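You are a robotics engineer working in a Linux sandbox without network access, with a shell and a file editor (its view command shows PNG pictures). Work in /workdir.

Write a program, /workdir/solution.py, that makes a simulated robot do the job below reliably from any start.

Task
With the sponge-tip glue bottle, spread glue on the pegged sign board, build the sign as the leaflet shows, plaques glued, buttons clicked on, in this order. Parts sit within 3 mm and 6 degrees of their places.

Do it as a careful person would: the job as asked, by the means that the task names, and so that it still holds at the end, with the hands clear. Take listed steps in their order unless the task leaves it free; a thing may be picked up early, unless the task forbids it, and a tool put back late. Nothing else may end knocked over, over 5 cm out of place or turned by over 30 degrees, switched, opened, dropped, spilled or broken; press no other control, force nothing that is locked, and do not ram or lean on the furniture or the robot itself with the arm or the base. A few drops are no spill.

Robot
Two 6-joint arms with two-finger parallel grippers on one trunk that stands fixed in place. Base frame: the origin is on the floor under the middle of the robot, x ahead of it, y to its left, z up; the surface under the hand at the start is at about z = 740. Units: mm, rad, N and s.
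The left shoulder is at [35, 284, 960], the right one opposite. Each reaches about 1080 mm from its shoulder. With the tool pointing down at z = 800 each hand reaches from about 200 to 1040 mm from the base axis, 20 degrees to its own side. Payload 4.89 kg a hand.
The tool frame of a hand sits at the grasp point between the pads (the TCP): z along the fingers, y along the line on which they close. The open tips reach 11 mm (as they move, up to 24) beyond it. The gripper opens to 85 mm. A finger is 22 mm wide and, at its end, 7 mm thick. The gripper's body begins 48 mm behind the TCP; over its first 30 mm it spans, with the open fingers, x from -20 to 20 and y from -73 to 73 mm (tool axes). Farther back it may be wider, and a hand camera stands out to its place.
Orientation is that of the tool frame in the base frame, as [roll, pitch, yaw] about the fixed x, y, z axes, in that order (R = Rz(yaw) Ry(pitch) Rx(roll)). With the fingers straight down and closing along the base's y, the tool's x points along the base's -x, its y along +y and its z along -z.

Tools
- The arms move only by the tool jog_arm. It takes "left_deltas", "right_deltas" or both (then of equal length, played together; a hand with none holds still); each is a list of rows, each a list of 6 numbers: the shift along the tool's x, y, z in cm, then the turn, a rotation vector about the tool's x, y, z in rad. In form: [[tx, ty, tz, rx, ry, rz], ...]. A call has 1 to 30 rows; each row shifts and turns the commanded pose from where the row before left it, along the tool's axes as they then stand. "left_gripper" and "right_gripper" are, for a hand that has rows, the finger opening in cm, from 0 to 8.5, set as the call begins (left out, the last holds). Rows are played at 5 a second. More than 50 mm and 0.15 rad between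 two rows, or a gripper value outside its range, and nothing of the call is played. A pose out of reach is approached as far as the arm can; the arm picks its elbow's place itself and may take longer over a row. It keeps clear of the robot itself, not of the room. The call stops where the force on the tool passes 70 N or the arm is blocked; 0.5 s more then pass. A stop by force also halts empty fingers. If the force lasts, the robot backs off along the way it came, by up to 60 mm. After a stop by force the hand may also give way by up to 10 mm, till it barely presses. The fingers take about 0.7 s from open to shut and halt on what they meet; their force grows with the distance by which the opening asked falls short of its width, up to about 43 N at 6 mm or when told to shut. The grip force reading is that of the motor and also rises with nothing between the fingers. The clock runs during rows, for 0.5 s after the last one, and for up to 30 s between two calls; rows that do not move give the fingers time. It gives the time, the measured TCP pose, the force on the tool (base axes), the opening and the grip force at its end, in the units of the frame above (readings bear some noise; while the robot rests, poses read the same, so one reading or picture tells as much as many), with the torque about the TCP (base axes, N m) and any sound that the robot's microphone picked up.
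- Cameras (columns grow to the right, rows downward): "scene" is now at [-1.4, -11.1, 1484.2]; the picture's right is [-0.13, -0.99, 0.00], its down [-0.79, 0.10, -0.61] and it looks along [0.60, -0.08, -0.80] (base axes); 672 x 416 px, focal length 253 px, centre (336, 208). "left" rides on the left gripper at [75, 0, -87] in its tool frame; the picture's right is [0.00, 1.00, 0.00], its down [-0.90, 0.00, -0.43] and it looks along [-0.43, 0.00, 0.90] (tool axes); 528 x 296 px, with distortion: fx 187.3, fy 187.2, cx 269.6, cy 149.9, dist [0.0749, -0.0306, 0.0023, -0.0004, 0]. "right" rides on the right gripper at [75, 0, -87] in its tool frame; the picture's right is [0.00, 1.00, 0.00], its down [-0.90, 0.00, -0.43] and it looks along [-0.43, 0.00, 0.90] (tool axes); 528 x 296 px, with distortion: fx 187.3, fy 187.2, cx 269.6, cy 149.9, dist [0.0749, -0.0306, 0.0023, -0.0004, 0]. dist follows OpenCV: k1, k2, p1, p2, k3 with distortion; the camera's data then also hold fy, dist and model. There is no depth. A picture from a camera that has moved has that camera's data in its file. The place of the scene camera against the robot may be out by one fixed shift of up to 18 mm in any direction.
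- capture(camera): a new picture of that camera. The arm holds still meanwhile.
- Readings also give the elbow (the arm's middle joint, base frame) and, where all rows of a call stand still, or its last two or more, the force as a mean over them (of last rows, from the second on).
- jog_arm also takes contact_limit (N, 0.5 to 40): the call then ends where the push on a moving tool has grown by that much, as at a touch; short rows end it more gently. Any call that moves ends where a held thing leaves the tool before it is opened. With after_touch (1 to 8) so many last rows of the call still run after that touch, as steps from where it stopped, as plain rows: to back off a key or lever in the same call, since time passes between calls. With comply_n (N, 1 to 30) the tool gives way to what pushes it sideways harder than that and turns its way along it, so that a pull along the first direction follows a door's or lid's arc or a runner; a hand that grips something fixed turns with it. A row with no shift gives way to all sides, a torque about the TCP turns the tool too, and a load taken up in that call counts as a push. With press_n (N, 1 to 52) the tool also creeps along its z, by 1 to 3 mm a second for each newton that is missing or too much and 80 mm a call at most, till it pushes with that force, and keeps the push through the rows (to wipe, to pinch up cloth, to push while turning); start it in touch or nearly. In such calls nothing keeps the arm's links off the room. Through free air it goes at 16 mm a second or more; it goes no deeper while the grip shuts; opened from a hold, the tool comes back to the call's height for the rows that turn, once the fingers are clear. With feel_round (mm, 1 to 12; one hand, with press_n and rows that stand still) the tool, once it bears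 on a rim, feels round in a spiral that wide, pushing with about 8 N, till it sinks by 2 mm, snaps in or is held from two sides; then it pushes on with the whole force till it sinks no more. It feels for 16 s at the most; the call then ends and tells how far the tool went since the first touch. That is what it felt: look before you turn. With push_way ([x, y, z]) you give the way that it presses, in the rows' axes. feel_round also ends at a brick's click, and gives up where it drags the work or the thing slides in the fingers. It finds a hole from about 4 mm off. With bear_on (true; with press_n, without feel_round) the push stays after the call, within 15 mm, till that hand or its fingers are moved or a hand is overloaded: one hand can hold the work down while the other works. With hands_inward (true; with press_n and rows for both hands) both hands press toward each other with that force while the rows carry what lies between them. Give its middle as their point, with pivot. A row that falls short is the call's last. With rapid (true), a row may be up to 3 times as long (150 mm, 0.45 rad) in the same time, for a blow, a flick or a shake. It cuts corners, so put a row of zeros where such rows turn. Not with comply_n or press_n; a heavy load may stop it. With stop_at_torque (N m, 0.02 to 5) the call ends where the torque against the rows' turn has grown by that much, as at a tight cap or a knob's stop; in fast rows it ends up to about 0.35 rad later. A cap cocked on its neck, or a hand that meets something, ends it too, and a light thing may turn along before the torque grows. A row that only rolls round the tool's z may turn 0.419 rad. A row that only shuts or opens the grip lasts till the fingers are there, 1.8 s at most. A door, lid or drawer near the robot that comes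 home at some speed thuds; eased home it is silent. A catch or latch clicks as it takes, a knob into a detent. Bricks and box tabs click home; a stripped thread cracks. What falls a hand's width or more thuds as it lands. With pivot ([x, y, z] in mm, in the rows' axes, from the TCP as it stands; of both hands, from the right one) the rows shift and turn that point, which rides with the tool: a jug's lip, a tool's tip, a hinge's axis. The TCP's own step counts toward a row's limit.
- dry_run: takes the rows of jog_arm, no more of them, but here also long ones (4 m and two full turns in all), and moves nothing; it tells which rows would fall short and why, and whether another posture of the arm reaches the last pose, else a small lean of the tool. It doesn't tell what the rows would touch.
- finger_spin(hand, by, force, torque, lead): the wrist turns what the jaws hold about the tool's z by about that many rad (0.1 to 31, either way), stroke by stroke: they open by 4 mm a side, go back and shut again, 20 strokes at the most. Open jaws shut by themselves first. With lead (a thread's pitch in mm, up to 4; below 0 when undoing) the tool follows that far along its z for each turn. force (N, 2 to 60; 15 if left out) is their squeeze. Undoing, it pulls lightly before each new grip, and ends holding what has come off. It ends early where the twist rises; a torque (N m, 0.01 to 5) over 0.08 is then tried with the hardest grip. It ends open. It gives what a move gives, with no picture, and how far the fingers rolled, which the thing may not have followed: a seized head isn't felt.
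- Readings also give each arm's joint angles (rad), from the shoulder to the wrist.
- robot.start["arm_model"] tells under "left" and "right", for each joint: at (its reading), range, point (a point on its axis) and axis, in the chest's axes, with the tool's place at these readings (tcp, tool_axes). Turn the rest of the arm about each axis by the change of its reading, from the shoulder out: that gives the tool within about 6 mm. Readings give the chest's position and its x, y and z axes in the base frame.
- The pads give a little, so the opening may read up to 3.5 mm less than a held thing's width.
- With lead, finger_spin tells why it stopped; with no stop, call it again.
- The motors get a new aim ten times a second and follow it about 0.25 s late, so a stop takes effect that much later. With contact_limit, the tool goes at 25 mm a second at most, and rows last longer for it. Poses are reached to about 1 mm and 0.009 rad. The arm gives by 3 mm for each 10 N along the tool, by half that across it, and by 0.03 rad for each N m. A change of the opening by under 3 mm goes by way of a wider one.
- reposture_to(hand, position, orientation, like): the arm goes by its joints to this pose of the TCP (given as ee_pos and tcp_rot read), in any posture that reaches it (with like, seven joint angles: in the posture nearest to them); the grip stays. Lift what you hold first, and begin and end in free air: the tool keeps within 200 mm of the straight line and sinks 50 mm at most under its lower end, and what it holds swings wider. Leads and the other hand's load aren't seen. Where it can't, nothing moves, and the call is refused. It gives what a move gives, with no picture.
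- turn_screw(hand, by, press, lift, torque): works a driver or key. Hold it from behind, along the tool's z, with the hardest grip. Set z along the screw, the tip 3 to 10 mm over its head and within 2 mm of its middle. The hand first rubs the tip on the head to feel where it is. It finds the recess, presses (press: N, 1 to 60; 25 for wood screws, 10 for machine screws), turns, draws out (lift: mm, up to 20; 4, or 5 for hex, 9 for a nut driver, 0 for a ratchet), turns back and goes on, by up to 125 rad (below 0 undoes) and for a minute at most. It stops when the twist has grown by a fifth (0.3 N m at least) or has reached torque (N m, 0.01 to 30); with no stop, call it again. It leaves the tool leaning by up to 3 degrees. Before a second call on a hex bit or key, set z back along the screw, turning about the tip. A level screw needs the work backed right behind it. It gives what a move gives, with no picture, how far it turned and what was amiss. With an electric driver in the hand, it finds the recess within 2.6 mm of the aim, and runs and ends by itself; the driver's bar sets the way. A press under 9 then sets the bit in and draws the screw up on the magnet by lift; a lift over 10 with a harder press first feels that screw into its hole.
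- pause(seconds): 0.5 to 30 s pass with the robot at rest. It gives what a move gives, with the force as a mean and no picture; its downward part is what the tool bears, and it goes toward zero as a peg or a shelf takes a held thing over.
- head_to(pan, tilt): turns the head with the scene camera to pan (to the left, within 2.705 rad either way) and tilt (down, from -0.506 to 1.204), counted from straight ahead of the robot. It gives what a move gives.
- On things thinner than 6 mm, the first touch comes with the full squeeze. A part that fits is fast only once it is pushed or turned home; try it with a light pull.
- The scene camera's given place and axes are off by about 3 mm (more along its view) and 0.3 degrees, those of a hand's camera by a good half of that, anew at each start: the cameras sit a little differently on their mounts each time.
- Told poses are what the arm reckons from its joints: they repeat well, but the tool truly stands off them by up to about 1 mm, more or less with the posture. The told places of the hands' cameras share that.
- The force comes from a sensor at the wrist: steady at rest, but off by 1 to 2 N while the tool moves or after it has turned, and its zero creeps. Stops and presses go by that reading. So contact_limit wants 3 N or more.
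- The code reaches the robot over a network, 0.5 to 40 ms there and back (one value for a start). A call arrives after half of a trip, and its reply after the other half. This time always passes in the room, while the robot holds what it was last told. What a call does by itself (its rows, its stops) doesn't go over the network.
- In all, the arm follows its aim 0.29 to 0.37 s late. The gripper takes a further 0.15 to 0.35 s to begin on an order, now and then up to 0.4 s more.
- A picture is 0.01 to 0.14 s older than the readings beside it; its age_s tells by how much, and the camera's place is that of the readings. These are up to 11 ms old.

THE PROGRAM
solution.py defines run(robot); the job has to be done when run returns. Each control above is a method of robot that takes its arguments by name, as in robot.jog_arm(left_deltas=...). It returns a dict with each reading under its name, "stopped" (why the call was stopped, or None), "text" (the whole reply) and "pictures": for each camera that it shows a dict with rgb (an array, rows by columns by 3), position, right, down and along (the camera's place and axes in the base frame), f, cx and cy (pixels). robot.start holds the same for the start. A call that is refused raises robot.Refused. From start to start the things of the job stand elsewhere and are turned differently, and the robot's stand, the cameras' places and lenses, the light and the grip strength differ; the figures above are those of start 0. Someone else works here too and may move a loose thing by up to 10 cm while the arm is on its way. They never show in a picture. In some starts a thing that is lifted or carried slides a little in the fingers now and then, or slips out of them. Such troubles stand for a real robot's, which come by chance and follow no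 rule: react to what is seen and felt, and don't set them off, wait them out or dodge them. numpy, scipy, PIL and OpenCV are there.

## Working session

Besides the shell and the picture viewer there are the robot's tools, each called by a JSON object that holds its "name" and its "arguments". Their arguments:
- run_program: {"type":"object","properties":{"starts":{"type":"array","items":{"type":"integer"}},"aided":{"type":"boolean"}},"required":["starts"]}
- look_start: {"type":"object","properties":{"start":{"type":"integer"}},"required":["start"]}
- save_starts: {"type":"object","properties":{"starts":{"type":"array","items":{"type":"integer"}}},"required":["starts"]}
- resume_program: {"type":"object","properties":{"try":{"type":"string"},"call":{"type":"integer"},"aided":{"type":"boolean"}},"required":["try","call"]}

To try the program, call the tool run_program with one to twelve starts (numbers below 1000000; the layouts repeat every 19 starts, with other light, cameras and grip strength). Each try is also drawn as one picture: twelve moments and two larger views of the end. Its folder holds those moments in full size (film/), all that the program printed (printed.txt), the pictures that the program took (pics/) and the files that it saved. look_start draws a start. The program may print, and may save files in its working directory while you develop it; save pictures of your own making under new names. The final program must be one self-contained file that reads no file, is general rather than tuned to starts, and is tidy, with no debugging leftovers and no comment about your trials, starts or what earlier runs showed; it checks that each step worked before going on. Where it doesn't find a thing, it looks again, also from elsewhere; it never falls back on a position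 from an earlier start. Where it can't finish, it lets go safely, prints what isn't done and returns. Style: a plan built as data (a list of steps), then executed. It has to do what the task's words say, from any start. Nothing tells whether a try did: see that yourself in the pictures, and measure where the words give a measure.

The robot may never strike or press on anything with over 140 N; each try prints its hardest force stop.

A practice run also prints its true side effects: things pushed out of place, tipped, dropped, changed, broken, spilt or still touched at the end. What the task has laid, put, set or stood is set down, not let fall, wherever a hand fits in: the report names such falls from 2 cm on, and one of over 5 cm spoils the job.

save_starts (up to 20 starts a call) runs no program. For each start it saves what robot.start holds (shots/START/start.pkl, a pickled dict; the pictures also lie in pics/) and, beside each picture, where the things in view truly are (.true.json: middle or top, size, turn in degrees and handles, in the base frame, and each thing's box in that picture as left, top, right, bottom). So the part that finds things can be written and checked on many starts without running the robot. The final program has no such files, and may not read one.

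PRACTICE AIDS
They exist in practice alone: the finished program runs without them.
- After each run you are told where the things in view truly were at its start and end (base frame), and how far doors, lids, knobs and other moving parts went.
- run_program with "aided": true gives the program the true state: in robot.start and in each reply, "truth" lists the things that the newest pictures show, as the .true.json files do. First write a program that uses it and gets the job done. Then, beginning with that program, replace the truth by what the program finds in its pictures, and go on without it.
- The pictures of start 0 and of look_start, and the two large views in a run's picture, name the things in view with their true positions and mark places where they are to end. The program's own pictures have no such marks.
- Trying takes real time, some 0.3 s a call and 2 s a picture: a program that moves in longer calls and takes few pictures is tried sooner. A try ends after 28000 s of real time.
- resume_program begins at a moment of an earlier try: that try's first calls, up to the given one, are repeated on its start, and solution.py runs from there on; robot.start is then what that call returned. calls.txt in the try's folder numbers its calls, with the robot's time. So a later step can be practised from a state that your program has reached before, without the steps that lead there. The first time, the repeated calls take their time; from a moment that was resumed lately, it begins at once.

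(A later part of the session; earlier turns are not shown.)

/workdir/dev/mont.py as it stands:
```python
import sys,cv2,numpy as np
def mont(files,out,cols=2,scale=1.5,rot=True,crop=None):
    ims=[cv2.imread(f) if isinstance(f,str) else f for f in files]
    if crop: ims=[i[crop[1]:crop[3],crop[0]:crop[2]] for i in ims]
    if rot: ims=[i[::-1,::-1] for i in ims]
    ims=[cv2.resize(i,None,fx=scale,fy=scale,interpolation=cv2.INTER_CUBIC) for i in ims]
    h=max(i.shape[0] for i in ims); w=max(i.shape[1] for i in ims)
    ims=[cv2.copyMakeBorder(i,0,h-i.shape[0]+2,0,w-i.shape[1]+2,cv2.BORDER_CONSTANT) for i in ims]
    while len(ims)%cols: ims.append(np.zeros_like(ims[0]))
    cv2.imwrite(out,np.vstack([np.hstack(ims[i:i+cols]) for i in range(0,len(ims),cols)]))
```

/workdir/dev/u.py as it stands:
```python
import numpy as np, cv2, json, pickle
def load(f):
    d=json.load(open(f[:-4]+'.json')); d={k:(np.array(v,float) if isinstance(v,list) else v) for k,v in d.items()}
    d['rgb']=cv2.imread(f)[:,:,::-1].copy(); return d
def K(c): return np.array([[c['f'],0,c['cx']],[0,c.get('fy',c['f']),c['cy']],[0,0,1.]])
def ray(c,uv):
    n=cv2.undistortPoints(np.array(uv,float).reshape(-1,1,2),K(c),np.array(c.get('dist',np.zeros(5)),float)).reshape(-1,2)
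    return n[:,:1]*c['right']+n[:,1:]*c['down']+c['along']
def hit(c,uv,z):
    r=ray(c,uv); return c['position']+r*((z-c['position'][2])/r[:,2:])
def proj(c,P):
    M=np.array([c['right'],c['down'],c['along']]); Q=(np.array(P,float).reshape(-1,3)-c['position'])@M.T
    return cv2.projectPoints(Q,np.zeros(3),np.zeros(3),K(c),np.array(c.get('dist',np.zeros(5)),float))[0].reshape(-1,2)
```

{"name": "run_program", "arguments": {"starts": [14], "aided": true}}

```text
start 14: the program ran to its end; ended at 437 s after 70 calls; force stops 0; side effects: none; picture: runs/004_start14/film.png
truly, at the start (base frame, mm): sponge-tip glue bottle middle [266.0, -193.0, 789.0], turned 80.0 degrees; pegged sign board middle [441.0, 24.0, 761.0], turned -86.0 degrees; gingham plaque middle [719.0, 298.0, 744.0], turned -132.0 degrees; drilled red h letter middle [317.0, 236.0, 752.0], turned -15.0 degrees; drilled red o letter middle [510.0, 170.0, 752.0], turned 5.0 degrees; gingham plaque middle [474.0, 422.0, 750.0], turned 159.0 degrees; drilled green h letter middle [612.0, 203.0, 750.0], turned 115.0 degrees; drilled green o letter middle [386.0, 239.0, 752.0], turned -85.0 degrees; gingham plaque middle [314.0, 376.0, 750.0], turned 142.0 degrees; drilled red h letter middle [529.0, 327.0, 752.0], turned 169.0 degrees; drilled red o letter middle [447.0, 172.0, 752.0], turned -84.0 degrees; long frame rail middle [446.0, -305.0, 756.0], turned -90.0 degrees; short frame rail middle [364.0, -255.0, 756.0], turned 0.0 degrees; gold snowflake middle [520.0, -206.0, 751.0], turned 147.0 degrees; long frame rail middle [421.0, -473.0, 750.0], turned -118.0 degrees; short frame rail middle [518.0, -274.0, 756.0], turned 180.0 degrees
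truly, at the end (base frame, mm): sponge-tip glue bottle middle [267.0, -193.0, 789.0], turned 80.0 degrees; pegged sign board middle [441.0, 24.0, 761.0], turned -86.0 degrees; gingham plaque middle [719.0, 298.0, 744.0], turned -132.0 degrees; drilled red h letter middle [317.0, 236.0, 752.0], turned -15.0 degrees; drilled red o letter middle [510.0, 170.0, 752.0], turned 5.0 degrees; gingham plaque middle [474.0, 422.0, 750.0], turned 159.0 degrees; drilled green h letter middle [612.0, 203.0, 750.0], turned 115.0 degrees; drilled green o letter middle [386.0, 239.0, 752.0], turned -85.0 degrees; gingham plaque middle [314.0, 376.0, 750.0], turned 142.0 degrees; drilled red h letter middle [529.0, 327.0, 752.0], turned 169.0 degrees; drilled red o letter middle [447.0, 172.0, 752.0], turned -84.0 degrees; long frame rail middle [446.0, -305.0, 756.0], turned -90.0 degrees; short frame rail middle [364.0, -255.0, 756.0], turned 0.0 degrees; gold snowflake middle [520.0, -206.0, 751.0], turned 147.0 degrees; long frame rail middle [421.0, -473.0, 750.0], turned -118.0 degrees; short frame rail middle [518.0, -274.0, 756.0], turned 180.0 degrees
] rerr [0.005 0.    0.   ] F [0.6 0.9 2.9] w 32.4 None t 39.0
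   >> ["right joints allow a turn about the tool's z of: [2.443, -3.491]"] ["right joints allow a turn about the tool's z of"]
right go [465.1 -19.4 870. ] at [465.1 -19.4 869. ] rerr [ 0.002 -0.001 -0.   ] F [-0.3  0.8 -1.6] w 32.4 None t 40.2
right go [423.2 -22.4 870. ] at [423.6 -22.5 869.4] rerr [ 0.    -0.001  0.   ] F [ 0.7  0.5 -0.8] w 32.4 None t 41.3
right go [423.2 -22.4 835.3] at [422.7 -22.4 835.7] rerr [0. 0. 0.] F [ 0.4 -0.2 -0.6] w 32.4 None t 42.3
right go [416.9  67.4 826. ] at [418.4  66.5 825.9] rerr [0.003 0.003 0.   ] F [ 0.1 -2.9  8.7] w 32.4 None t 46.3
   >> ["right joints allow a turn about the tool's z of: [2.269, -3.665]"] ["right joints allow a turn about the tool's z of"]
right go [416.9  67.4 870. ] at [415.5  67.7 865.4] rerr [0. 0. 0.] F [ 0.7  0.6 -1.7] w 32.4 None t 47.4
right go [371.   64.2 870. ] at [370.7  64.3 870.4] rerr [ 0.002 -0.002  0.   ] F [ 0.5  0.4 -0.6] w 32.4 None t 48.6
32.4 24.3 [ 0.5  0.2 -0.7]
   >> ["right joints allow a turn about the tool's z of: [2.269, -3.665]"] ["right joints allow a turn about the tool's z of"]
right go [371.   64.2 835.3] at [371.3  64.3 835.4] rerr [ 0.001  0.    -0.   ] F [ 0.5  0.4 -0.8] w 32.4 None t 50.7
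right go [377.3 -25.6 830.8] at [378.5 -26.1 826.2] rerr [-0.005  0.004 -0.002] F [-0.2  2.1  2.2] w 32.4 None t 56.5
   >> ["right joints allow a turn about the tool's z of: [2.443, -3.491]"] ["right joints allow a turn about the tool's z of"]
right go [377.3 -25.6 880. ] at [377.  -26.6 877.8] rerr [ 0.001 -0.002  0.002] F [ 0.2  0.4 -1.2] w 32.4 None t 57.6
right go [ 420 -150  900] at [ 420.1 -149.9  900.5] rerr [ 0.002 -0.004 -0.004] F [ 0.4  0.7 -1.5] w 32.4 None t 59.2
left go [472.2  24.  839.5] at [471.5  24.2 833. ] rerr [-0.019 -0.011 -0.004] F [-0.5 -0.1 -1. ] w 85.0 None t 62.4
right go [ 266 -193  900] at [ 266.3 -192.6  899.3] rerr [ 0.001  0.002 -0.004] F [ 0.7  0.5 -1.3] w 32.4 None t 430.8
right go [ 266 -193  820] at [ 266.  -193.   820.7] rerr [-0.     0.005  0.   ] F [ 0.4  0.5 -0.3] w 32.4 None t 432.0
right go [ 266 -193  800] at [ 265.9 -193.   812.2] rerr [ 0.    -0.     0.002] F [-0.3  0.5 -0.4] w 32.4 stopped in row 7 (right hand): the force on the tool changed by as much as was asked; the commanded pose now lies on the row's line, as far along as the tool got t 433.9
right go [ 266 -193  900] at [ 266.8 -192.4  900. ] rerr [-0.     0.002  0.   ] F [ 0.   0.1 -0.4] w 60.5 None t 436.7
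```

```bash
cd /workdir && cat runs/004_start14/printed.txt | cut -c1-260 | head -52
```

```text
right go [ 266 -193  880] at [ 265.9 -193.   879.5] rerr [-0.001  0.002  0.   ] F [0.8 0.9 0.1] w 85.0 None t 2.3
right go [ 266 -193  880] at [ 265.9 -193.2  880.5] rerr [-0.001  0.     0.   ] F [ 0.4  0.5 -0.3] w 85.0 None t 3.3
right go [ 266 -193  880] at [ 266.  -193.1  879.6] rerr [-0.001  0.     0.   ] F [0.8 0.  0. ] w 85.0 None t 4.2
right go [ 266 -193  880] at [ 265.9 -193.1  879.6] rerr [-0.001  0.     0.   ] F [ 0.6  0.1 -0.2] w 85.0 None t 5.1
right go [ 266 -193  880] at [ 266.  -193.2  880.7] rerr [-0.001  0.     0.   ] F [ 0.5  0.2 -0.3] w 85.0 None t 6.0
[ 266.  -193.2  880.7]
[ 266.  -193.2  880.7]
[ 266.  -193.2  880.7]
[ 266.  -193.2  880.7]
[ 266.  -193.2  880.7]
right go [ 266 -193  812] at [ 264.7 -192.3  812.6] rerr [ 0.002 -0.002  0.   ] F [ 0.3 -0.2  0.8] w 85.0 None t 12.2
32.4 12.1 [-0.7 -0.2  0. ]
   >> ["right joints allow a turn about the tool's z of: [2.618, -3.316]"] ["right joints allow a turn about the tool's z of"]
right go [ 266 -193  900] at [ 266.8 -193.6  899.9] rerr [0. 0. 0.] F [-0.6  0.3 -0.5] w 32.4 None t 15.2
right go [400 -50 930] at [399.9 -49.1 928.6] rerr [-0.    -0.002 -0.   ] F [-1.2 -0.2 -1.4] w 32.4 None t 17.1
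left go [400  60 900] at [401.7  62.2 901.5] rerr [ 0.028 -0.012 -0.007] F [ 6.6 11.7  2.7] w 85.0 None t 20.3
left go [400.    8.9 879.3] at [398.2   7.8 876.5] rerr [-0.031  0.015  0.006] F [ 0.8 -1.9  0.8] w 85.0 None t 22.6
left go [400.  138.9 959.3] at [400.5 138.9 958.8] rerr [ 0.002 -0.002  0.002] F [ 0.7 -1.9  1.1] w 85.0 None t 24.2
right go [400 -50 930] at [399.7 -49.9 929.6] rerr [ 0.002 -0.002  0.   ] F [ 4.2 -1.5  0. ] w 32.4 None t 27.4
right go [458.8  70.4 870. ] at [458.9  69.6 870.8] rerr [0.    0.003 0.   ] F [-0.4 -0.2 -0.8] w 32.4 None t 30.5
left go [441.  141.  857.3] at [441.6 142.4 860.7] rerr [0.028 0.008 0.   ] F [-3.5  7.6  7.6] w 85.0 None t 32.6
right go [458.8  70.4 835. ] at [459.   69.9 835.4] rerr [-0.013 -0.002 -0.   ] F [-1.2 -9.7  4.5] w 32.4 None t 33.5
right go [458.8  70.4 815. ] at [458.8  69.6 833.3] rerr [ 0.006 -0.002  0.   ] F [ 1.6 -2.4 -2.7] w 32.4 stopped in row 3 (right hand): the force on the tool changed by as much as was asked (hand on the other arm); the commanded pose now lies on the row's lin
   >> ["right joints allow a turn about the tool's z of: [2.443, -3.665]", "stopped in row 3 (right hand): the force on the tool changed by as much as was asked (hand on the other arm); the commanded pose now lies on the row's line, as far along as the tool go
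right go [465.1 -19.4 833.3] at [465.2 -19.  825.9] rerr [0.005 0.    0.   ] F [0.6 0.9 2.9] w 32.4 None t 39.0
   >> ["right joints allow a turn about the tool's z of: [2.443, -3.491]"] ["right joints allow a turn about the tool's z of"]
right go [465.1 -19.4 870. ] at [465.1 -19.4 869. ] rerr [ 0.002 -0.001 -0.   ] F [-0.3  0.8 -1.6] w 32.4 None t 40.2
right go [423.2 -22.4 870. ] at [423.6 -22.5 869.4] rerr [ 0.    -0.001  0.   ] F [ 0.7  0.5 -0.8] w 32.4 None t 41.3
right go [423.2 -22.4 835.3] at [422.7 -22.4 835.7] rerr [0. 0. 0.] F [ 0.4 -0.2 -0.6] w 32.4 None t 42.3
right go [416.9  67.4 826. ] at [418.4  66.5 825.9] rerr [0.003 0.003 0.   ] F [ 0.1 -2.9  8.7] w 32.4 None t 46.3
   >> ["right joints allow a turn about the tool's z of: [2.269, -3.665]"] ["right joints allow a turn about the tool's z of"]
right go [416.9  67.4 870. ] at [415.5  67.7 865.4] rerr [0. 0. 0.] F [ 0.7  0.6 -1.7] w 32.4 None t 47.4
right go [371.   64.2 870. ] at [370.7  64.3 870.4] rerr [ 0.002 -0.002  0.   ] F [ 0.5  0.4 -0.6] w 32.4 None t 48.6
32.4 24.3 [ 0.5  0.2 -0.7]
   >> ["right joints allow a turn about the tool's z of: [2.269, -3.665]"] ["right joints allow a turn about the tool's z of"]
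right go [371.   64.2 835.3] at [371.3  64.3 835.4] rerr [ 0.001  0.    -0.   ] F [ 0.5  0.4 -0.8] w 32.4 None t 50.7
right go [377.3 -25.6 830.8] at [378.5 -26.1 826.2] rerr [-0.005  0.004 -0.002] F [-0.2  2.1  2.2] w 32.4 None t 56.5
   >> ["right joints allow a turn about the tool's z of: [2.443, -3.491]"] ["right joints allow a turn about the tool's z of"]
right go [377.3 -25.6 880. ] at [377.  -26.6 877.8] rerr [ 0.001 -0.002  0.002] F [ 0.2  0.4 -1.2] w 32.4 None t 57.6
right go [ 420 -150  900] at [ 420.1 -149.9  900.5] rerr [ 0.002 -0.004 -0.004] F [ 0.4  0.7 -1.5] w 32.4 None t 59.2
left go [472.2  24.  839.5] at [471.5  24.2 833. ] rerr [-0.019 -0.011 -0.004] F [-0.5 -0.1 -1. ] w 85.0 None t 62.4
right go [ 266 -193  900] at [ 266.3 -192.6  899.3] rerr [ 0.001  0.002 -0.004] F [ 0.7  0.5 -1.3] w 32.4 None t 430.8
right go [ 266 -193  820] at [ 266.  -193.   820.7] rerr [-0.     0.005  0.   ] F [ 0.4  0.5 -0.3] w 32.4 None t 432.0
right go [ 266 -193  800] at [ 265.9 -193.   812.2] rerr [ 0.    -0.     0.002] F [-0.3  0.5 -0.4] w 32.4 stopped in row 7 (right hand): the force on the tool changed by as much as was asked; the commanded pose now lies on the row's line, as far along as the t
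right go [ 266 -193  900] at [ 266.8 -192.4  900. ] rerr [-0.     0.002  0.   ] F [ 0.   0.1 -0.4] w 60.5 None t 436.7
```

```bash
cd /workdir && python3 -c "
import sys,glob;sys.path.insert(0,'dev')
from mont import *
f=sorted(glob.glob('runs/004_start14/pics/*t.png'))[2:];print([x[-13:] for x in f])
mont(f[:4]+f[5:10]+[f[10],f[12],f[-1]],'v/a.png',3,1.25)
"
```

```text
['017_right.png', '/022_left.png', '/024_left.png', '/027_left.png', '/033_left.png', '/038_left.png', '/045_left.png', '/053_left.png', '055_right.png', '/057_left.png', '/062_left.png', '/067_left.png', '/072_left.png', '/077_left.png', '/082_left.png', '/087_left.png']
```

View /workdir/v/a.png

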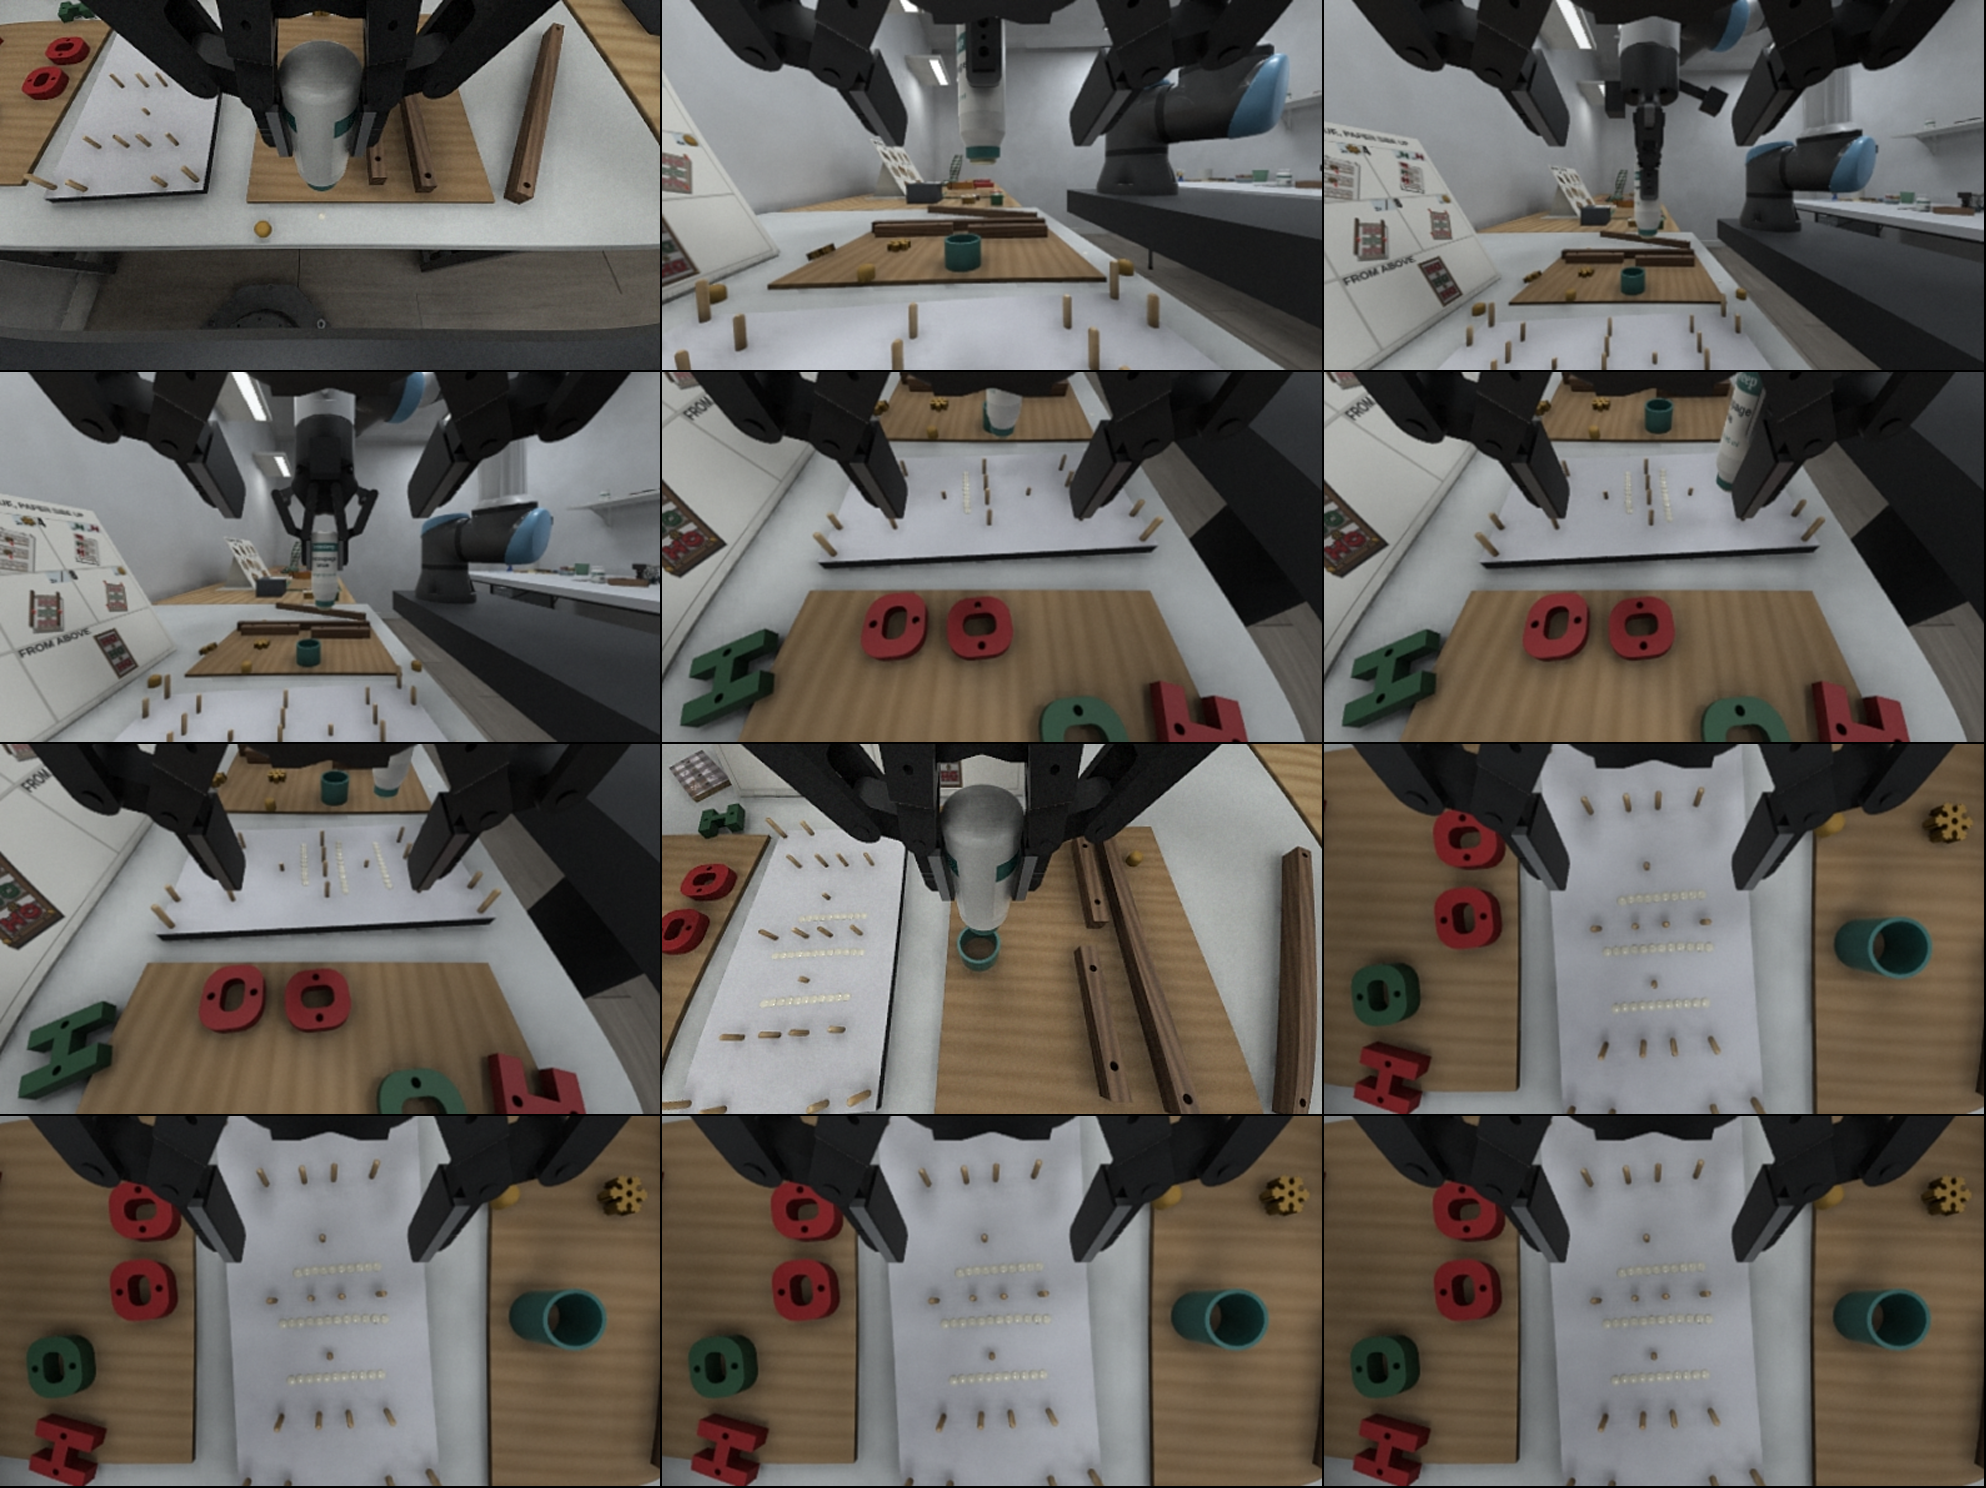

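```bash
cd /workdir && cat > dev/base.py <<'EOF'
import numpy as np, cv2, pickle, time
from scipy.spatial.transform import Rotation as Rot

def down(yaw=0.0, pitch=0.0):
    """tool down; yaw about base z from the start orientation; pitch>0 tips fingers forward"""
    return Rot.from_euler('z',yaw).as_matrix() @ Rot.from_euler('y',-pitch).as_matrix() @ np.diag([-1.,1,-1])

class Arm:
    def __init__(s, robot, hand):
        s.r=robot; s.h=hand; s.take(robot.start); s.cp=s.p.copy(); s.cR=s.R.copy(); s.quiet=False
    def take(s, rep):
        s.rep=rep
        if s.h+'_ee_pos' in rep:
            s.p=np.array(rep[s.h+'_ee_pos'],float); s.R=Rot.from_euler('xyz',rep[s.h+'_tcp_rot']).as_matrix()
            s.w=rep[s.h+'_width']; s.f=np.array(rep[s.h+'_ft_force']); s.tq=np.array(rep[s.h+'_ft_torque'])
        return rep
    def rows(s,p,R,step=40,rstep=0.14,n=1):
        rv=Rot.from_matrix(s.cR.T@R).as_rotvec(); d=np.array(p)-s.cp
        n=max(n,int(np.ceil(max(np.linalg.norm(d)/step,np.linalg.norm(rv)/rstep))))
        out=[];Rc=s.cR
        for i in range(n):
            out.append([float(x) for x in np.r_[Rc.T@d/n/10,rv/n]]); Rc=Rc@Rot.from_rotvec(rv/n).as_matrix()
        s.cp=np.array(p,float); s.cR=R
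        return out
    def jog(s,rows,grip=None,**k):
        k[s.h+'_deltas']=rows
        if grip is not None: k[s.h+'_gripper']=grip/10
        return s.take(s.r.jog_arm(**k))
    def go(s,p,R=None,grip=None,step=40,rstep=.14,still=0,**k):
        R=s.cR if R is None else R
        rows=s.rows(p,R,step,rstep)+[[0]*6]*still
        for i in range(0,len(rows),30):
            rep=s.jog(rows[i:i+30],grip,**k)
            if rep['stopped']: s.cp=s.p.copy(); s.cR=s.R.copy(); break
        if not s.quiet or rep['stopped']: print(s.h,'go',np.round(p,1),'err',np.round(s.p-p,1),'rerr',np.round(Rot.from_matrix(s.R@R.T).as_rotvec(),3),'F',s.f,'w',s.w,rep['stopped'],'t',rep['t'])
        return rep
    def cam(s,c,R,**k):
        return s.go(np.array(c)-R@np.array([75,0,-87.]),R,**k)
    def shot(s,name=None):
        rep=s.take(s.r.capture(camera=name or s.h)); c=dict(rep['pictures'][name or s.h]); c.update(p=s.p,R=s.R,w=s.w,hand=s.h,t=rep.get('t'),truth=rep.get('truth')); return c
EOF
cat dev/base.py > solution.py && cat >> solution.py <<'EOF'
def run(robot):
    L=Arm(robot,'left'); R=Arm(robot,'right'); L.quiet=R.quiet=True
    tr=robot.start['truth']; tr=tr['things'] if isinstance(tr,dict) else tr
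    bx,by,_=[t for t in tr if 'board' in t['name']][0]['centre']
    out=[]; Rv=down(0,-np.radians(20))
    for dx in (-60,110,280):
        rl=L.rows(np.array([bx+dx-30,by+300,1020])-Rv@[75,0,-87],Rv,100,.3,4); rr=R.rows(np.array([bx+dx-30,by-300,1020])-Rv@[75,0,-87],Rv,100,.3,4)
        n=max(len(rl),len(rr))+2
        rep=robot.jog_arm(left_deltas=rl+[[0]*6]*(n-len(rl)),right_deltas=rr+[[0]*6]*(n-len(rr)),rapid=True); L.take(rep); R.take(rep)
        if rep['stopped']: print(rep['stopped'])
        out+=[L.shot(),R.shot()]
    k=dict(step=90,rstep=.3,rapid=True,still=2)
    for A,sg in((L,1),(R,-1)): A.go([480,sg*420,950],down(),**k)
    for A,sg in((L,1),(R,-1)):
        for p,Rm in (([bx,by,880],down(-sg*np.pi/2)),([bx+60,by,880],down(0,-.4)),([bx-50,by,880],down(0,.2)),([bx,by,880],down(sg*np.pi/2))):
            A.go(p,Rm,**k); out.append(A.shot())
        if sg==1: A.go([480,sg*420,950],down(),**k)
    pickle.dump(out,open('views.pkl','wb'))
EOF
```

```text
(no output)
```

{"name": "run_program", "arguments": {"starts": [0,5,6,8,13,17], "aided": true}}

```text
start 0: the program ran to its end; ended at 31 s after 28 calls; force stops 0; side effects: none; picture: runs/005_start0/film.png
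truly, at the start (base frame, mm): sponge-tip glue bottle middle [547.0, -107.0, 770.0], turned 0.0 degrees; pegged sign board middle [591.0, -40.0, 761.0], turned -90.0 degrees; gingham plaque middle [703.0, 331.0, 750.0], turned -97.0 degrees; drilled red h letter middle [421.0, 332.0, 749.0], turned 46.0 degrees; drilled red o letter middle [682.0, 207.0, 752.0], turned -1.0 degrees; gingham plaque middle [594.0, 313.0, 750.0], turned -92.0 degrees; drilled green h letter middle [574.0, 197.0, 752.0], turned 59.0 degrees; drilled green o letter middle [733.0, 131.0, 752.0], turned 88.0 degrees; gingham plaque middle [500.0, 312.0, 750.0], turned -88.0 degrees; drilled red h letter middle [415.0, 234.0, 746.0], turned -103.0 degrees; drilled red o letter middle [464.0, 109.0, 752.0], turned -34.0 degrees; long frame rail middle [596.0, -355.0, 756.0], turned -90.0 degrees; short frame rail middle [514.0, -305.0, 756.0], turned 0.0 degrees; gold snowflake middle [406.0, -282.0, 745.0], turned -86.0 degrees; long frame rail middle [596.0, -405.0, 756.0], turned -90.0 degrees; short frame rail middle [633.0, -494.0, 750.0], turned -137.0 degrees
truly, at the end (base frame, mm): sponge-tip glue bottle middle [547.0, -107.0, 770.0], turned 0.0 degrees; pegged sign board middle [591.0, -40.0, 761.0], turned -90.0 degrees; gingham plaque middle [703.0, 331.0, 750.0], turned -97.0 degrees; drilled red h letter middle [421.0, 332.0, 749.0], turned 46.0 degrees; drilled red o letter middle [682.0, 207.0, 752.0], turned -1.0 degrees; gingham plaque middle [594.0, 313.0, 750.0], turned -92.0 degrees; drilled green h letter middle [574.0, 197.0, 752.0], turned 59.0 degrees; drilled green o letter middle [733.0, 131.0, 752.0], turned 88.0 degrees; gingham plaque middle [500.0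, 312.0, 750.0], turned -88.0 degrees; drilled red h letter middle [415.0, 234.0, 746.0], turned -103.0 degrees; drilled red o letter middle [464.0, 109.0, 752.0], turned -34.0 degrees; long frame rail middle [596.0, -355.0, 756.0], turned -90.0 degrees; short frame rail middle [514.0, -305.0, 756.0], turned 0.0 degrees; gold snowflake middle [406.0, -282.0, 745.0], turned -86.0 degrees; long frame rail middle [596.0, -405.0, 756.0], turned -90.0 degrees; short frame rail middle [633.0, -494.0, 750.0], turned -137.0 degrees

start 5: the program ran to its end; ended at 31 s after 28 calls; force stops 0; side effects: none; picture: runs/005_start5/film.png
truly, at the start (base frame, mm): sponge-tip glue bottle middle [479.0, -189.0, 795.0], turned 123.0 degrees; pegged sign board middle [541.0, -40.0, 761.0], turned -90.0 degrees; gingham plaque middle [557.0, 115.0, 750.0], turned -8.0 degrees; drilled red h letter middle [431.0, 75.0, 751.0], turned 90.0 degrees; drilled red o letter middle [602.0, 220.0, 752.0], turned -180.0 degrees; gingham plaque middle [603.0, 382.0, 749.0], turned -143.0 degrees; drilled green h letter middle [465.0, 206.0, 752.0], turned 115.0 degrees; drilled green o letter middle [796.0, 237.0, 746.0], turned 141.0 degrees; gingham plaque middle [426.0, 328.0, 750.0], turned 148.0 degrees; drilled red h letter middle [748.0, 336.0, 746.0], turned -65.0 degrees; drilled red o letter middle [664.0, 115.0, 752.0], turned 39.0 degrees; long frame rail middle [546.0, -355.0, 756.0], turned -90.0 degrees; short frame rail middle [486.0, -514.0, 750.0], turned 93.0 degrees; gold snowflake middle [398.0, -161.0, 751.0], turned 65.0 degrees; long frame rail middle [546.0, -405.0, 756.0], turned -90.0 degrees; short frame rail middle [688.0, -310.0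, 756.0], turned -10.0 degrees
truly, at the end (base frame, mm): sponge-tip glue bottle middle [479.0, -189.0, 795.0], turned 123.0 degrees; pegged sign board middle [541.0, -40.0, 761.0], turned -90.0 degrees; gingham plaque middle [557.0, 115.0, 750.0], turned -8.0 degrees; drilled red h letter middle [431.0, 75.0, 751.0], turned 90.0 degrees; drilled red o letter middle [602.0, 220.0, 752.0], turned -180.0 degrees; gingham plaque middle [603.0, 382.0, 749.0], turned -143.0 degrees; drilled green h letter middle [465.0, 206.0, 752.0], turned 115.0 degrees; drilled green o letter middle [796.0, 237.0, 746.0], turned 141.0 degrees; gingham plaque middle [426.0, 328.0, 750.0], turned 148.0 degrees; drilled red h letter middle [748.0, 336.0, 746.0], turned -65.0 degrees; drilled red o letter middle [664.0, 115.0, 752.0], turned 39.0 degrees; long frame rail middle [546.0, -355.0, 756.0], turned -90.0 degrees; short frame rail middle [486.0, -514.0, 750.0], turned 93.0 degrees; gold snowflake middle [398.0, -161.0, 751.0], turned 65.0 degrees; long frame rail middle [546.0, -405.0, 756.0], turned -90.0 degrees; short frame rail middle [688.0, -310.0, 756.0], turned -10.0 degrees

start 6: the program ran to its end; ended at 29 s after 28 calls; force stops 0; side effects: none; picture: runs/005_start6/film.png
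truly, at the start (base frame, mm): sponge-tip glue bottle middle [706.0, -198.0, 778.0], turned -153.0 degrees; pegged sign board middle [491.0, -40.0, 761.0], turned -90.0 degrees; gingham plaque middle [669.0, 392.0, 744.0], turned -28.0 degrees; drilled red h letter middle [487.0, 84.0, 752.0], turned -10.0 degrees; drilled red o letter middle [666.0, 86.0, 746.0], turned -174.0 degrees; gingham plaque middle [476.0, 304.0, 750.0], turned -87.0 degrees; drilled green h letter middle [716.0, 256.0, 746.0], turned -114.0 degrees; drilled green o letter middle [361.0, 134.0, 752.0], turned -83.0 degrees; gingham plaque middle [426.0, 439.0, 744.0], turned 34.0 degrees; drilled red h letter middle [623.0, 161.0, 752.0], turned 98.0 degrees; drilled red o letter middle [293.0, 246.0, 746.0], turned 45.0 degrees; long frame rail middle [496.0, -355.0, 756.0], turned -90.0 degrees; short frame rail middle [438.0, -294.0, 756.0], turned 1.0 degrees; gold snowflake middle [427.0, -186.0, 751.0], turned 151.0 degrees; long frame rail middle [496.0, -405.0, 756.0], turned -90.0 degrees; short frame rail middle [568.0, -218.0, 756.0], turned 179.0 degrees
truly, at the end (base frame, mm): sponge-tip glue bottle middle [702.0, -198.0, 773.0], turned -147.0 degrees; pegged sign board middle [491.0, -40.0, 761.0], turned -90.0 degrees; gingham plaque middle [669.0, 392.0, 744.0], turned -28.0 degrees; drilled red h letter middle [487.0, 84.0, 752.0], turned -10.0 degrees; drilled red o letter middle [666.0, 86.0, 746.0], turned -174.0 degrees; gingham plaque middle [476.0, 304.0, 750.0], turned -87.0 degrees; drilled green h letter middle [716.0, 256.0, 746.0], turned -114.0 degrees; drilled green o letter middle [361.0, 134.0, 752.0], turned -83.0 degrees; gingham plaque middle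 [426.0, 439.0, 744.0], turned 34.0 degrees; drilled red h letter middle [623.0, 161.0, 752.0], turned 98.0 degrees; drilled red o letter middle [293.0, 246.0, 746.0], turned 45.0 degrees; long frame rail middle [496.0, -355.0, 756.0], turned -90.0 degrees; short frame rail middle [438.0, -294.0, 756.0], turned 1.0 degrees; gold snowflake middle [427.0, -186.0, 751.0], turned 151.0 degrees; long frame rail middle [496.0, -405.0, 756.0], turned -90.0 degrees; short frame rail middle [568.0, -218.0, 756.0], turned 179.0 degrees

start 8: the program ran to its end; ended at 29 s after 28 calls; force stops 0; side effects: none; picture: runs/005_start8/film.png
truly, at the start (base frame, mm): sponge-tip glue bottle middle [659.0, -254.0, 795.0], turned 101.0 degrees; pegged sign board middle [469.0, -32.0, 761.0], turned -87.0 degrees; gingham plaque middle [510.0, 396.0, 748.0], turned 19.0 degrees; drilled red h letter middle [319.0, 155.0, 749.0], turned 54.0 degrees; drilled red o letter middle [441.0, 178.0, 752.0], turned 24.0 degrees; gingham plaque middle [675.0, 323.0, 744.0], turned -92.0 degrees; drilled green h letter middle [469.0, 102.0, 752.0], turned 131.0 degrees; drilled green o letter middle [467.0, 272.0, 752.0], turned -90.0 degrees; gingham plaque middle [365.0, 361.0, 750.0], turned -45.0 degrees; drilled red h letter middle [587.0, 273.0, 752.0], turned -70.0 degrees; drilled red o letter middle [658.0, 195.0, 749.0], turned -161.0 degrees; long frame rail middle [496.0, -355.0, 756.0], turned -90.0 degrees; short frame rail middle [470.0, -274.0, 756.0], turned 39.0 degrees; gold snowflake middle [386.0, -157.0, 750.0], turned 49.0 degrees; long frame rail middle [496.0, -405.0, 756.0], turned -90.0 degrees; short frame rail middle [416.0, -494.0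, 750.0], turned 169.0 degrees
truly, at the end (base frame, mm): sponge-tip glue bottle middle [659.0, -254.0, 795.0], turned 101.0 degrees; pegged sign board middle [469.0, -32.0, 761.0], turned -87.0 degrees; gingham plaque middle [510.0, 396.0, 748.0], turned 19.0 degrees; drilled red h letter middle [319.0, 155.0, 749.0], turned 54.0 degrees; drilled red o letter middle [441.0, 178.0, 752.0], turned 24.0 degrees; gingham plaque middle [675.0, 323.0, 744.0], turned -92.0 degrees; drilled green h letter middle [469.0, 102.0, 752.0], turned 131.0 degrees; drilled green o letter middle [467.0, 272.0, 752.0], turned -90.0 degrees; gingham plaque middle [365.0, 361.0, 750.0], turned -45.0 degrees; drilled red h letter middle [587.0, 273.0, 752.0], turned -70.0 degrees; drilled red o letter middle [658.0, 195.0, 749.0], turned -161.0 degrees; long frame rail middle [496.0, -355.0, 756.0], turned -90.0 degrees; short frame rail middle [470.0, -274.0, 756.0], turned 39.0 degrees; gold snowflake middle [386.0, -157.0, 750.0], turned 49.0 degrees; long frame rail middle [496.0, -405.0, 756.0], turned -90.0 degrees; short frame rail middle [416.0, -494.0, 750.0], turned 169.0 degrees

start 13: the program ran to its end; ended at 28 s after 28 calls; force stops 0; side effects: none; picture: runs/005_start13/film.png
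truly, at the start (base frame, mm): sponge-tip glue bottle middle [459.0, -208.0, 795.0], turned 104.0 degrees; pegged sign board middle [425.0, 8.0, 761.0], turned -87.0 degrees; gingham plaque middle [548.0, 406.0, 750.0], turned -102.0 degrees; drilled red h letter middle [281.0, 207.0, 750.0], turned 160.0 degrees; drilled red o letter middle [567.0, 296.0, 752.0], turned -84.0 degrees; gingham plaque middle [452.0, 380.0, 750.0], turned -101.0 degrees; drilled green h letter middle [264.0, 386.0, 746.0], turned -165.0 degrees; drilled green o letter middle [376.0, 233.0, 752.0], turned -4.0 degrees; gingham plaque middle [353.0, 345.0, 750.0], turned -90.0 degrees; drilled red h letter middle [606.0, 183.0, 750.0], turned -102.0 degrees; drilled red o letter middle [499.0, 161.0, 752.0], turned 21.0 degrees; long frame rail middle [446.0, -305.0, 756.0], turned -90.0 degrees; short frame rail middle [318.0, -235.0, 756.0], turned -176.0 degrees; gold snowflake middle [525.0, -370.0, 751.0], turned -126.0 degrees; long frame rail middle [472.0, -487.0, 750.0], turned 87.0 degrees; short frame rail middle [591.0, -263.0, 756.0], turned 169.0 degrees
truly, at the end (base frame, mm): sponge-tip glue bottle middle [459.0, -208.0, 795.0], turned 104.0 degrees; pegged sign board middle [425.0, 8.0, 761.0], turned -87.0 degrees; gingham plaque middle [548.0, 406.0, 750.0], turned -102.0 degrees; drilled red h letter middle [281.0, 207.0, 750.0], turned 160.0 degrees; drilled red o letter middle [567.0, 296.0, 752.0], turned -84.0 degrees; gingham plaque middle [452.0, 380.0, 750.0], turned -101.0 degrees; drilled green h letter middle [264.0, 386.0, 746.0], turned -165.0 degrees; drilled green o letter middle [376.0, 233.0, 752.0], turned -4.0 degrees; gingham plaque middle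 [353.0, 345.0, 750.0], turned -90.0 degrees; drilled red h letter middle [606.0, 183.0, 750.0], turned -102.0 degrees; drilled red o letter middle [499.0, 161.0, 752.0], turned 21.0 degrees; long frame rail middle [446.0, -305.0, 756.0], turned -90.0 degrees; short frame rail middle [318.0, -235.0, 756.0], turned -176.0 degrees; gold snowflake middle [525.0, -370.0, 751.0], turned -126.0 degrees; long frame rail middle [472.0, -487.0, 750.0], turned 87.0 degrees; short frame rail middle [591.0, -263.0, 756.0], turned 169.0 degrees

start 17: the program ran to its end; ended at 30 s after 28 calls; force stops 0; side effects: none; picture: runs/005_start17/film.png
truly, at the start (base frame, mm): sponge-tip glue bottle middle [288.0, -182.0, 795.0], turned 140.0 degrees; pegged sign board middle [385.0, -45.0, 761.0], turned -90.0 degrees; gingham plaque middle [526.0, 361.0, 750.0], turned -58.0 degrees; drilled red h letter middle [322.0, 374.0, 751.0], turned 179.0 degrees; drilled red o letter middle [512.0, 197.0, 752.0], turned -172.0 degrees; gingham plaque middle [345.0, 287.0, 750.0], turned 1.0 degrees; drilled green h letter middle [313.0, 111.0, 752.0], turned 118.0 degrees; drilled green o letter middle [260.0, 199.0, 752.0], turned -103.0 degrees; gingham plaque middle [232.0, 351.0, 748.0], turned 75.0 degrees; drilled red h letter middle [491.0, 83.0, 752.0], turned -99.0 degrees; drilled red o letter middle [407.0, 90.0, 752.0], turned 124.0 degrees; long frame rail middle [396.0, -355.0, 756.0], turned -90.0 degrees; short frame rail middle [314.0, -305.0, 756.0], turned 0.0 degrees; gold snowflake middle [531.0, -154.0, 749.0], turned 5.0 degrees; long frame rail middle [421.0, -406.0, 756.0], turned 97.0 degrees; short frame rail middle [539.0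, -323.0, 756.0], turned 1.0 degrees
truly, at the end (base frame, mm): sponge-tip glue bottle middle [288.0, -182.0, 795.0], turned 140.0 degrees; pegged sign board middle [385.0, -45.0, 761.0], turned -90.0 degrees; gingham plaque middle [526.0, 361.0, 750.0], turned -58.0 degrees; drilled red h letter middle [322.0, 374.0, 751.0], turned 179.0 degrees; drilled red o letter middle [512.0, 197.0, 752.0], turned -172.0 degrees; gingham plaque middle [345.0, 287.0, 750.0], turned 1.0 degrees; drilled green h letter middle [313.0, 111.0, 752.0], turned 118.0 degrees; drilled green o letter middle [260.0, 199.0, 752.0], turned -103.0 degrees; gingham plaque middle [232.0, 351.0, 748.0], turned 75.0 degrees; drilled red h letter middle [491.0, 83.0, 752.0], turned -99.0 degrees; drilled red o letter middle [407.0, 90.0, 752.0], turned 124.0 degrees; long frame rail middle [396.0, -355.0, 756.0], turned -90.0 degrees; short frame rail middle [314.0, -305.0, 756.0], turned 0.0 degrees; gold snowflake middle [531.0, -154.0, 749.0], turned 5.0 degrees; long frame rail middle [421.0, -406.0, 756.0], turned 97.0 degrees; short frame rail middle [539.0, -323.0, 756.0], turned 1.0 degrees
```

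```bash
cd /workdir; ls runs runs/005*
```

```text
runs:
002_start14
003_start14
004_start14
005_start0
005_start13
005_start17
005_start5
005_start6
005_start8

runs/005_start0:
calls.txt
film
film.png
pics
printed.txt
solution.py
views.pkl

runs/005_start13:
calls.txt
film
film.png
pics
printed.txt
solution.py
views.pkl

runs/005_start17:
calls.txt
film
film.png
pics
printed.txt
solution.py
views.pkl

runs/005_start5:
calls.txt
film
film.png
pics
printed.txt
solution.py
views.pkl

runs/005_start6:
calls.txt
film
film.png
pics
printed.txt
solution.py
views.pkl

runs/005_start8:
calls.txt
film
film.png
pics
printed.txt
solution.py
views.pkl
```

```bash
cd /workdir && ls -l --time-style=full-iso runs/005_*/views.pkl | cut -c30-; cat >> dev/u.py <<'EOF'
def ortho(c,x0,x1,y0,y1,z,res):
    X,Y=np.meshgrid(np.arange(x1,x0,-res),np.arange(y1,y0,-res),indexing='ij')
    P=np.stack([X,Y,0*X+z],-1).reshape(-1,3)
    M=np.array([c['right'],c['down'],c['along']]); Q=(P-c['position'])@M.T
    uv=proj(c,P); bad=(Q[:,2]<1)|(np.hypot(Q[:,0],Q[:,1])>1.7*Q[:,2]); uv[bad]=-9
    return cv2.remap(c['rgb'][:,:,::-1],uv.reshape(*X.shape,2).astype(np.float32),None,cv2.INTER_CUBIC)
EOF
python3 -c "
import sys,glob;sys.path.insert(0,'dev')
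from mont import *;from u import *
V=lambda s:pickle.load(open(f'runs/005_start{s}/views.pkl','rb'))
g=lambda s,i:V(s)[i]['rgb'][:,:,::-1]
mont([g(0,11),g(0,10),g(6,5),g(6,10),g(5,10),g(8,5),g(13,1),g(0,5)],'v/a.png',2,1.7)
"
```

```text
674 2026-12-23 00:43:36.557952623 +0000 runs/005_start0/views.pkl
674 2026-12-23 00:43:34.921952554 +0000 runs/005_start13/views.pkl
674 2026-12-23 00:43:35.521952579 +0000 runs/005_start17/views.pkl
674 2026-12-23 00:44:07.993953949 +0000 runs/005_start5/views.pkl
674 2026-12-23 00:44:06.881953902 +0000 runs/005_start6/views.pkl
674 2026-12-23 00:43:34.982226338 +0000 runs/005_start8/views.pkl
```

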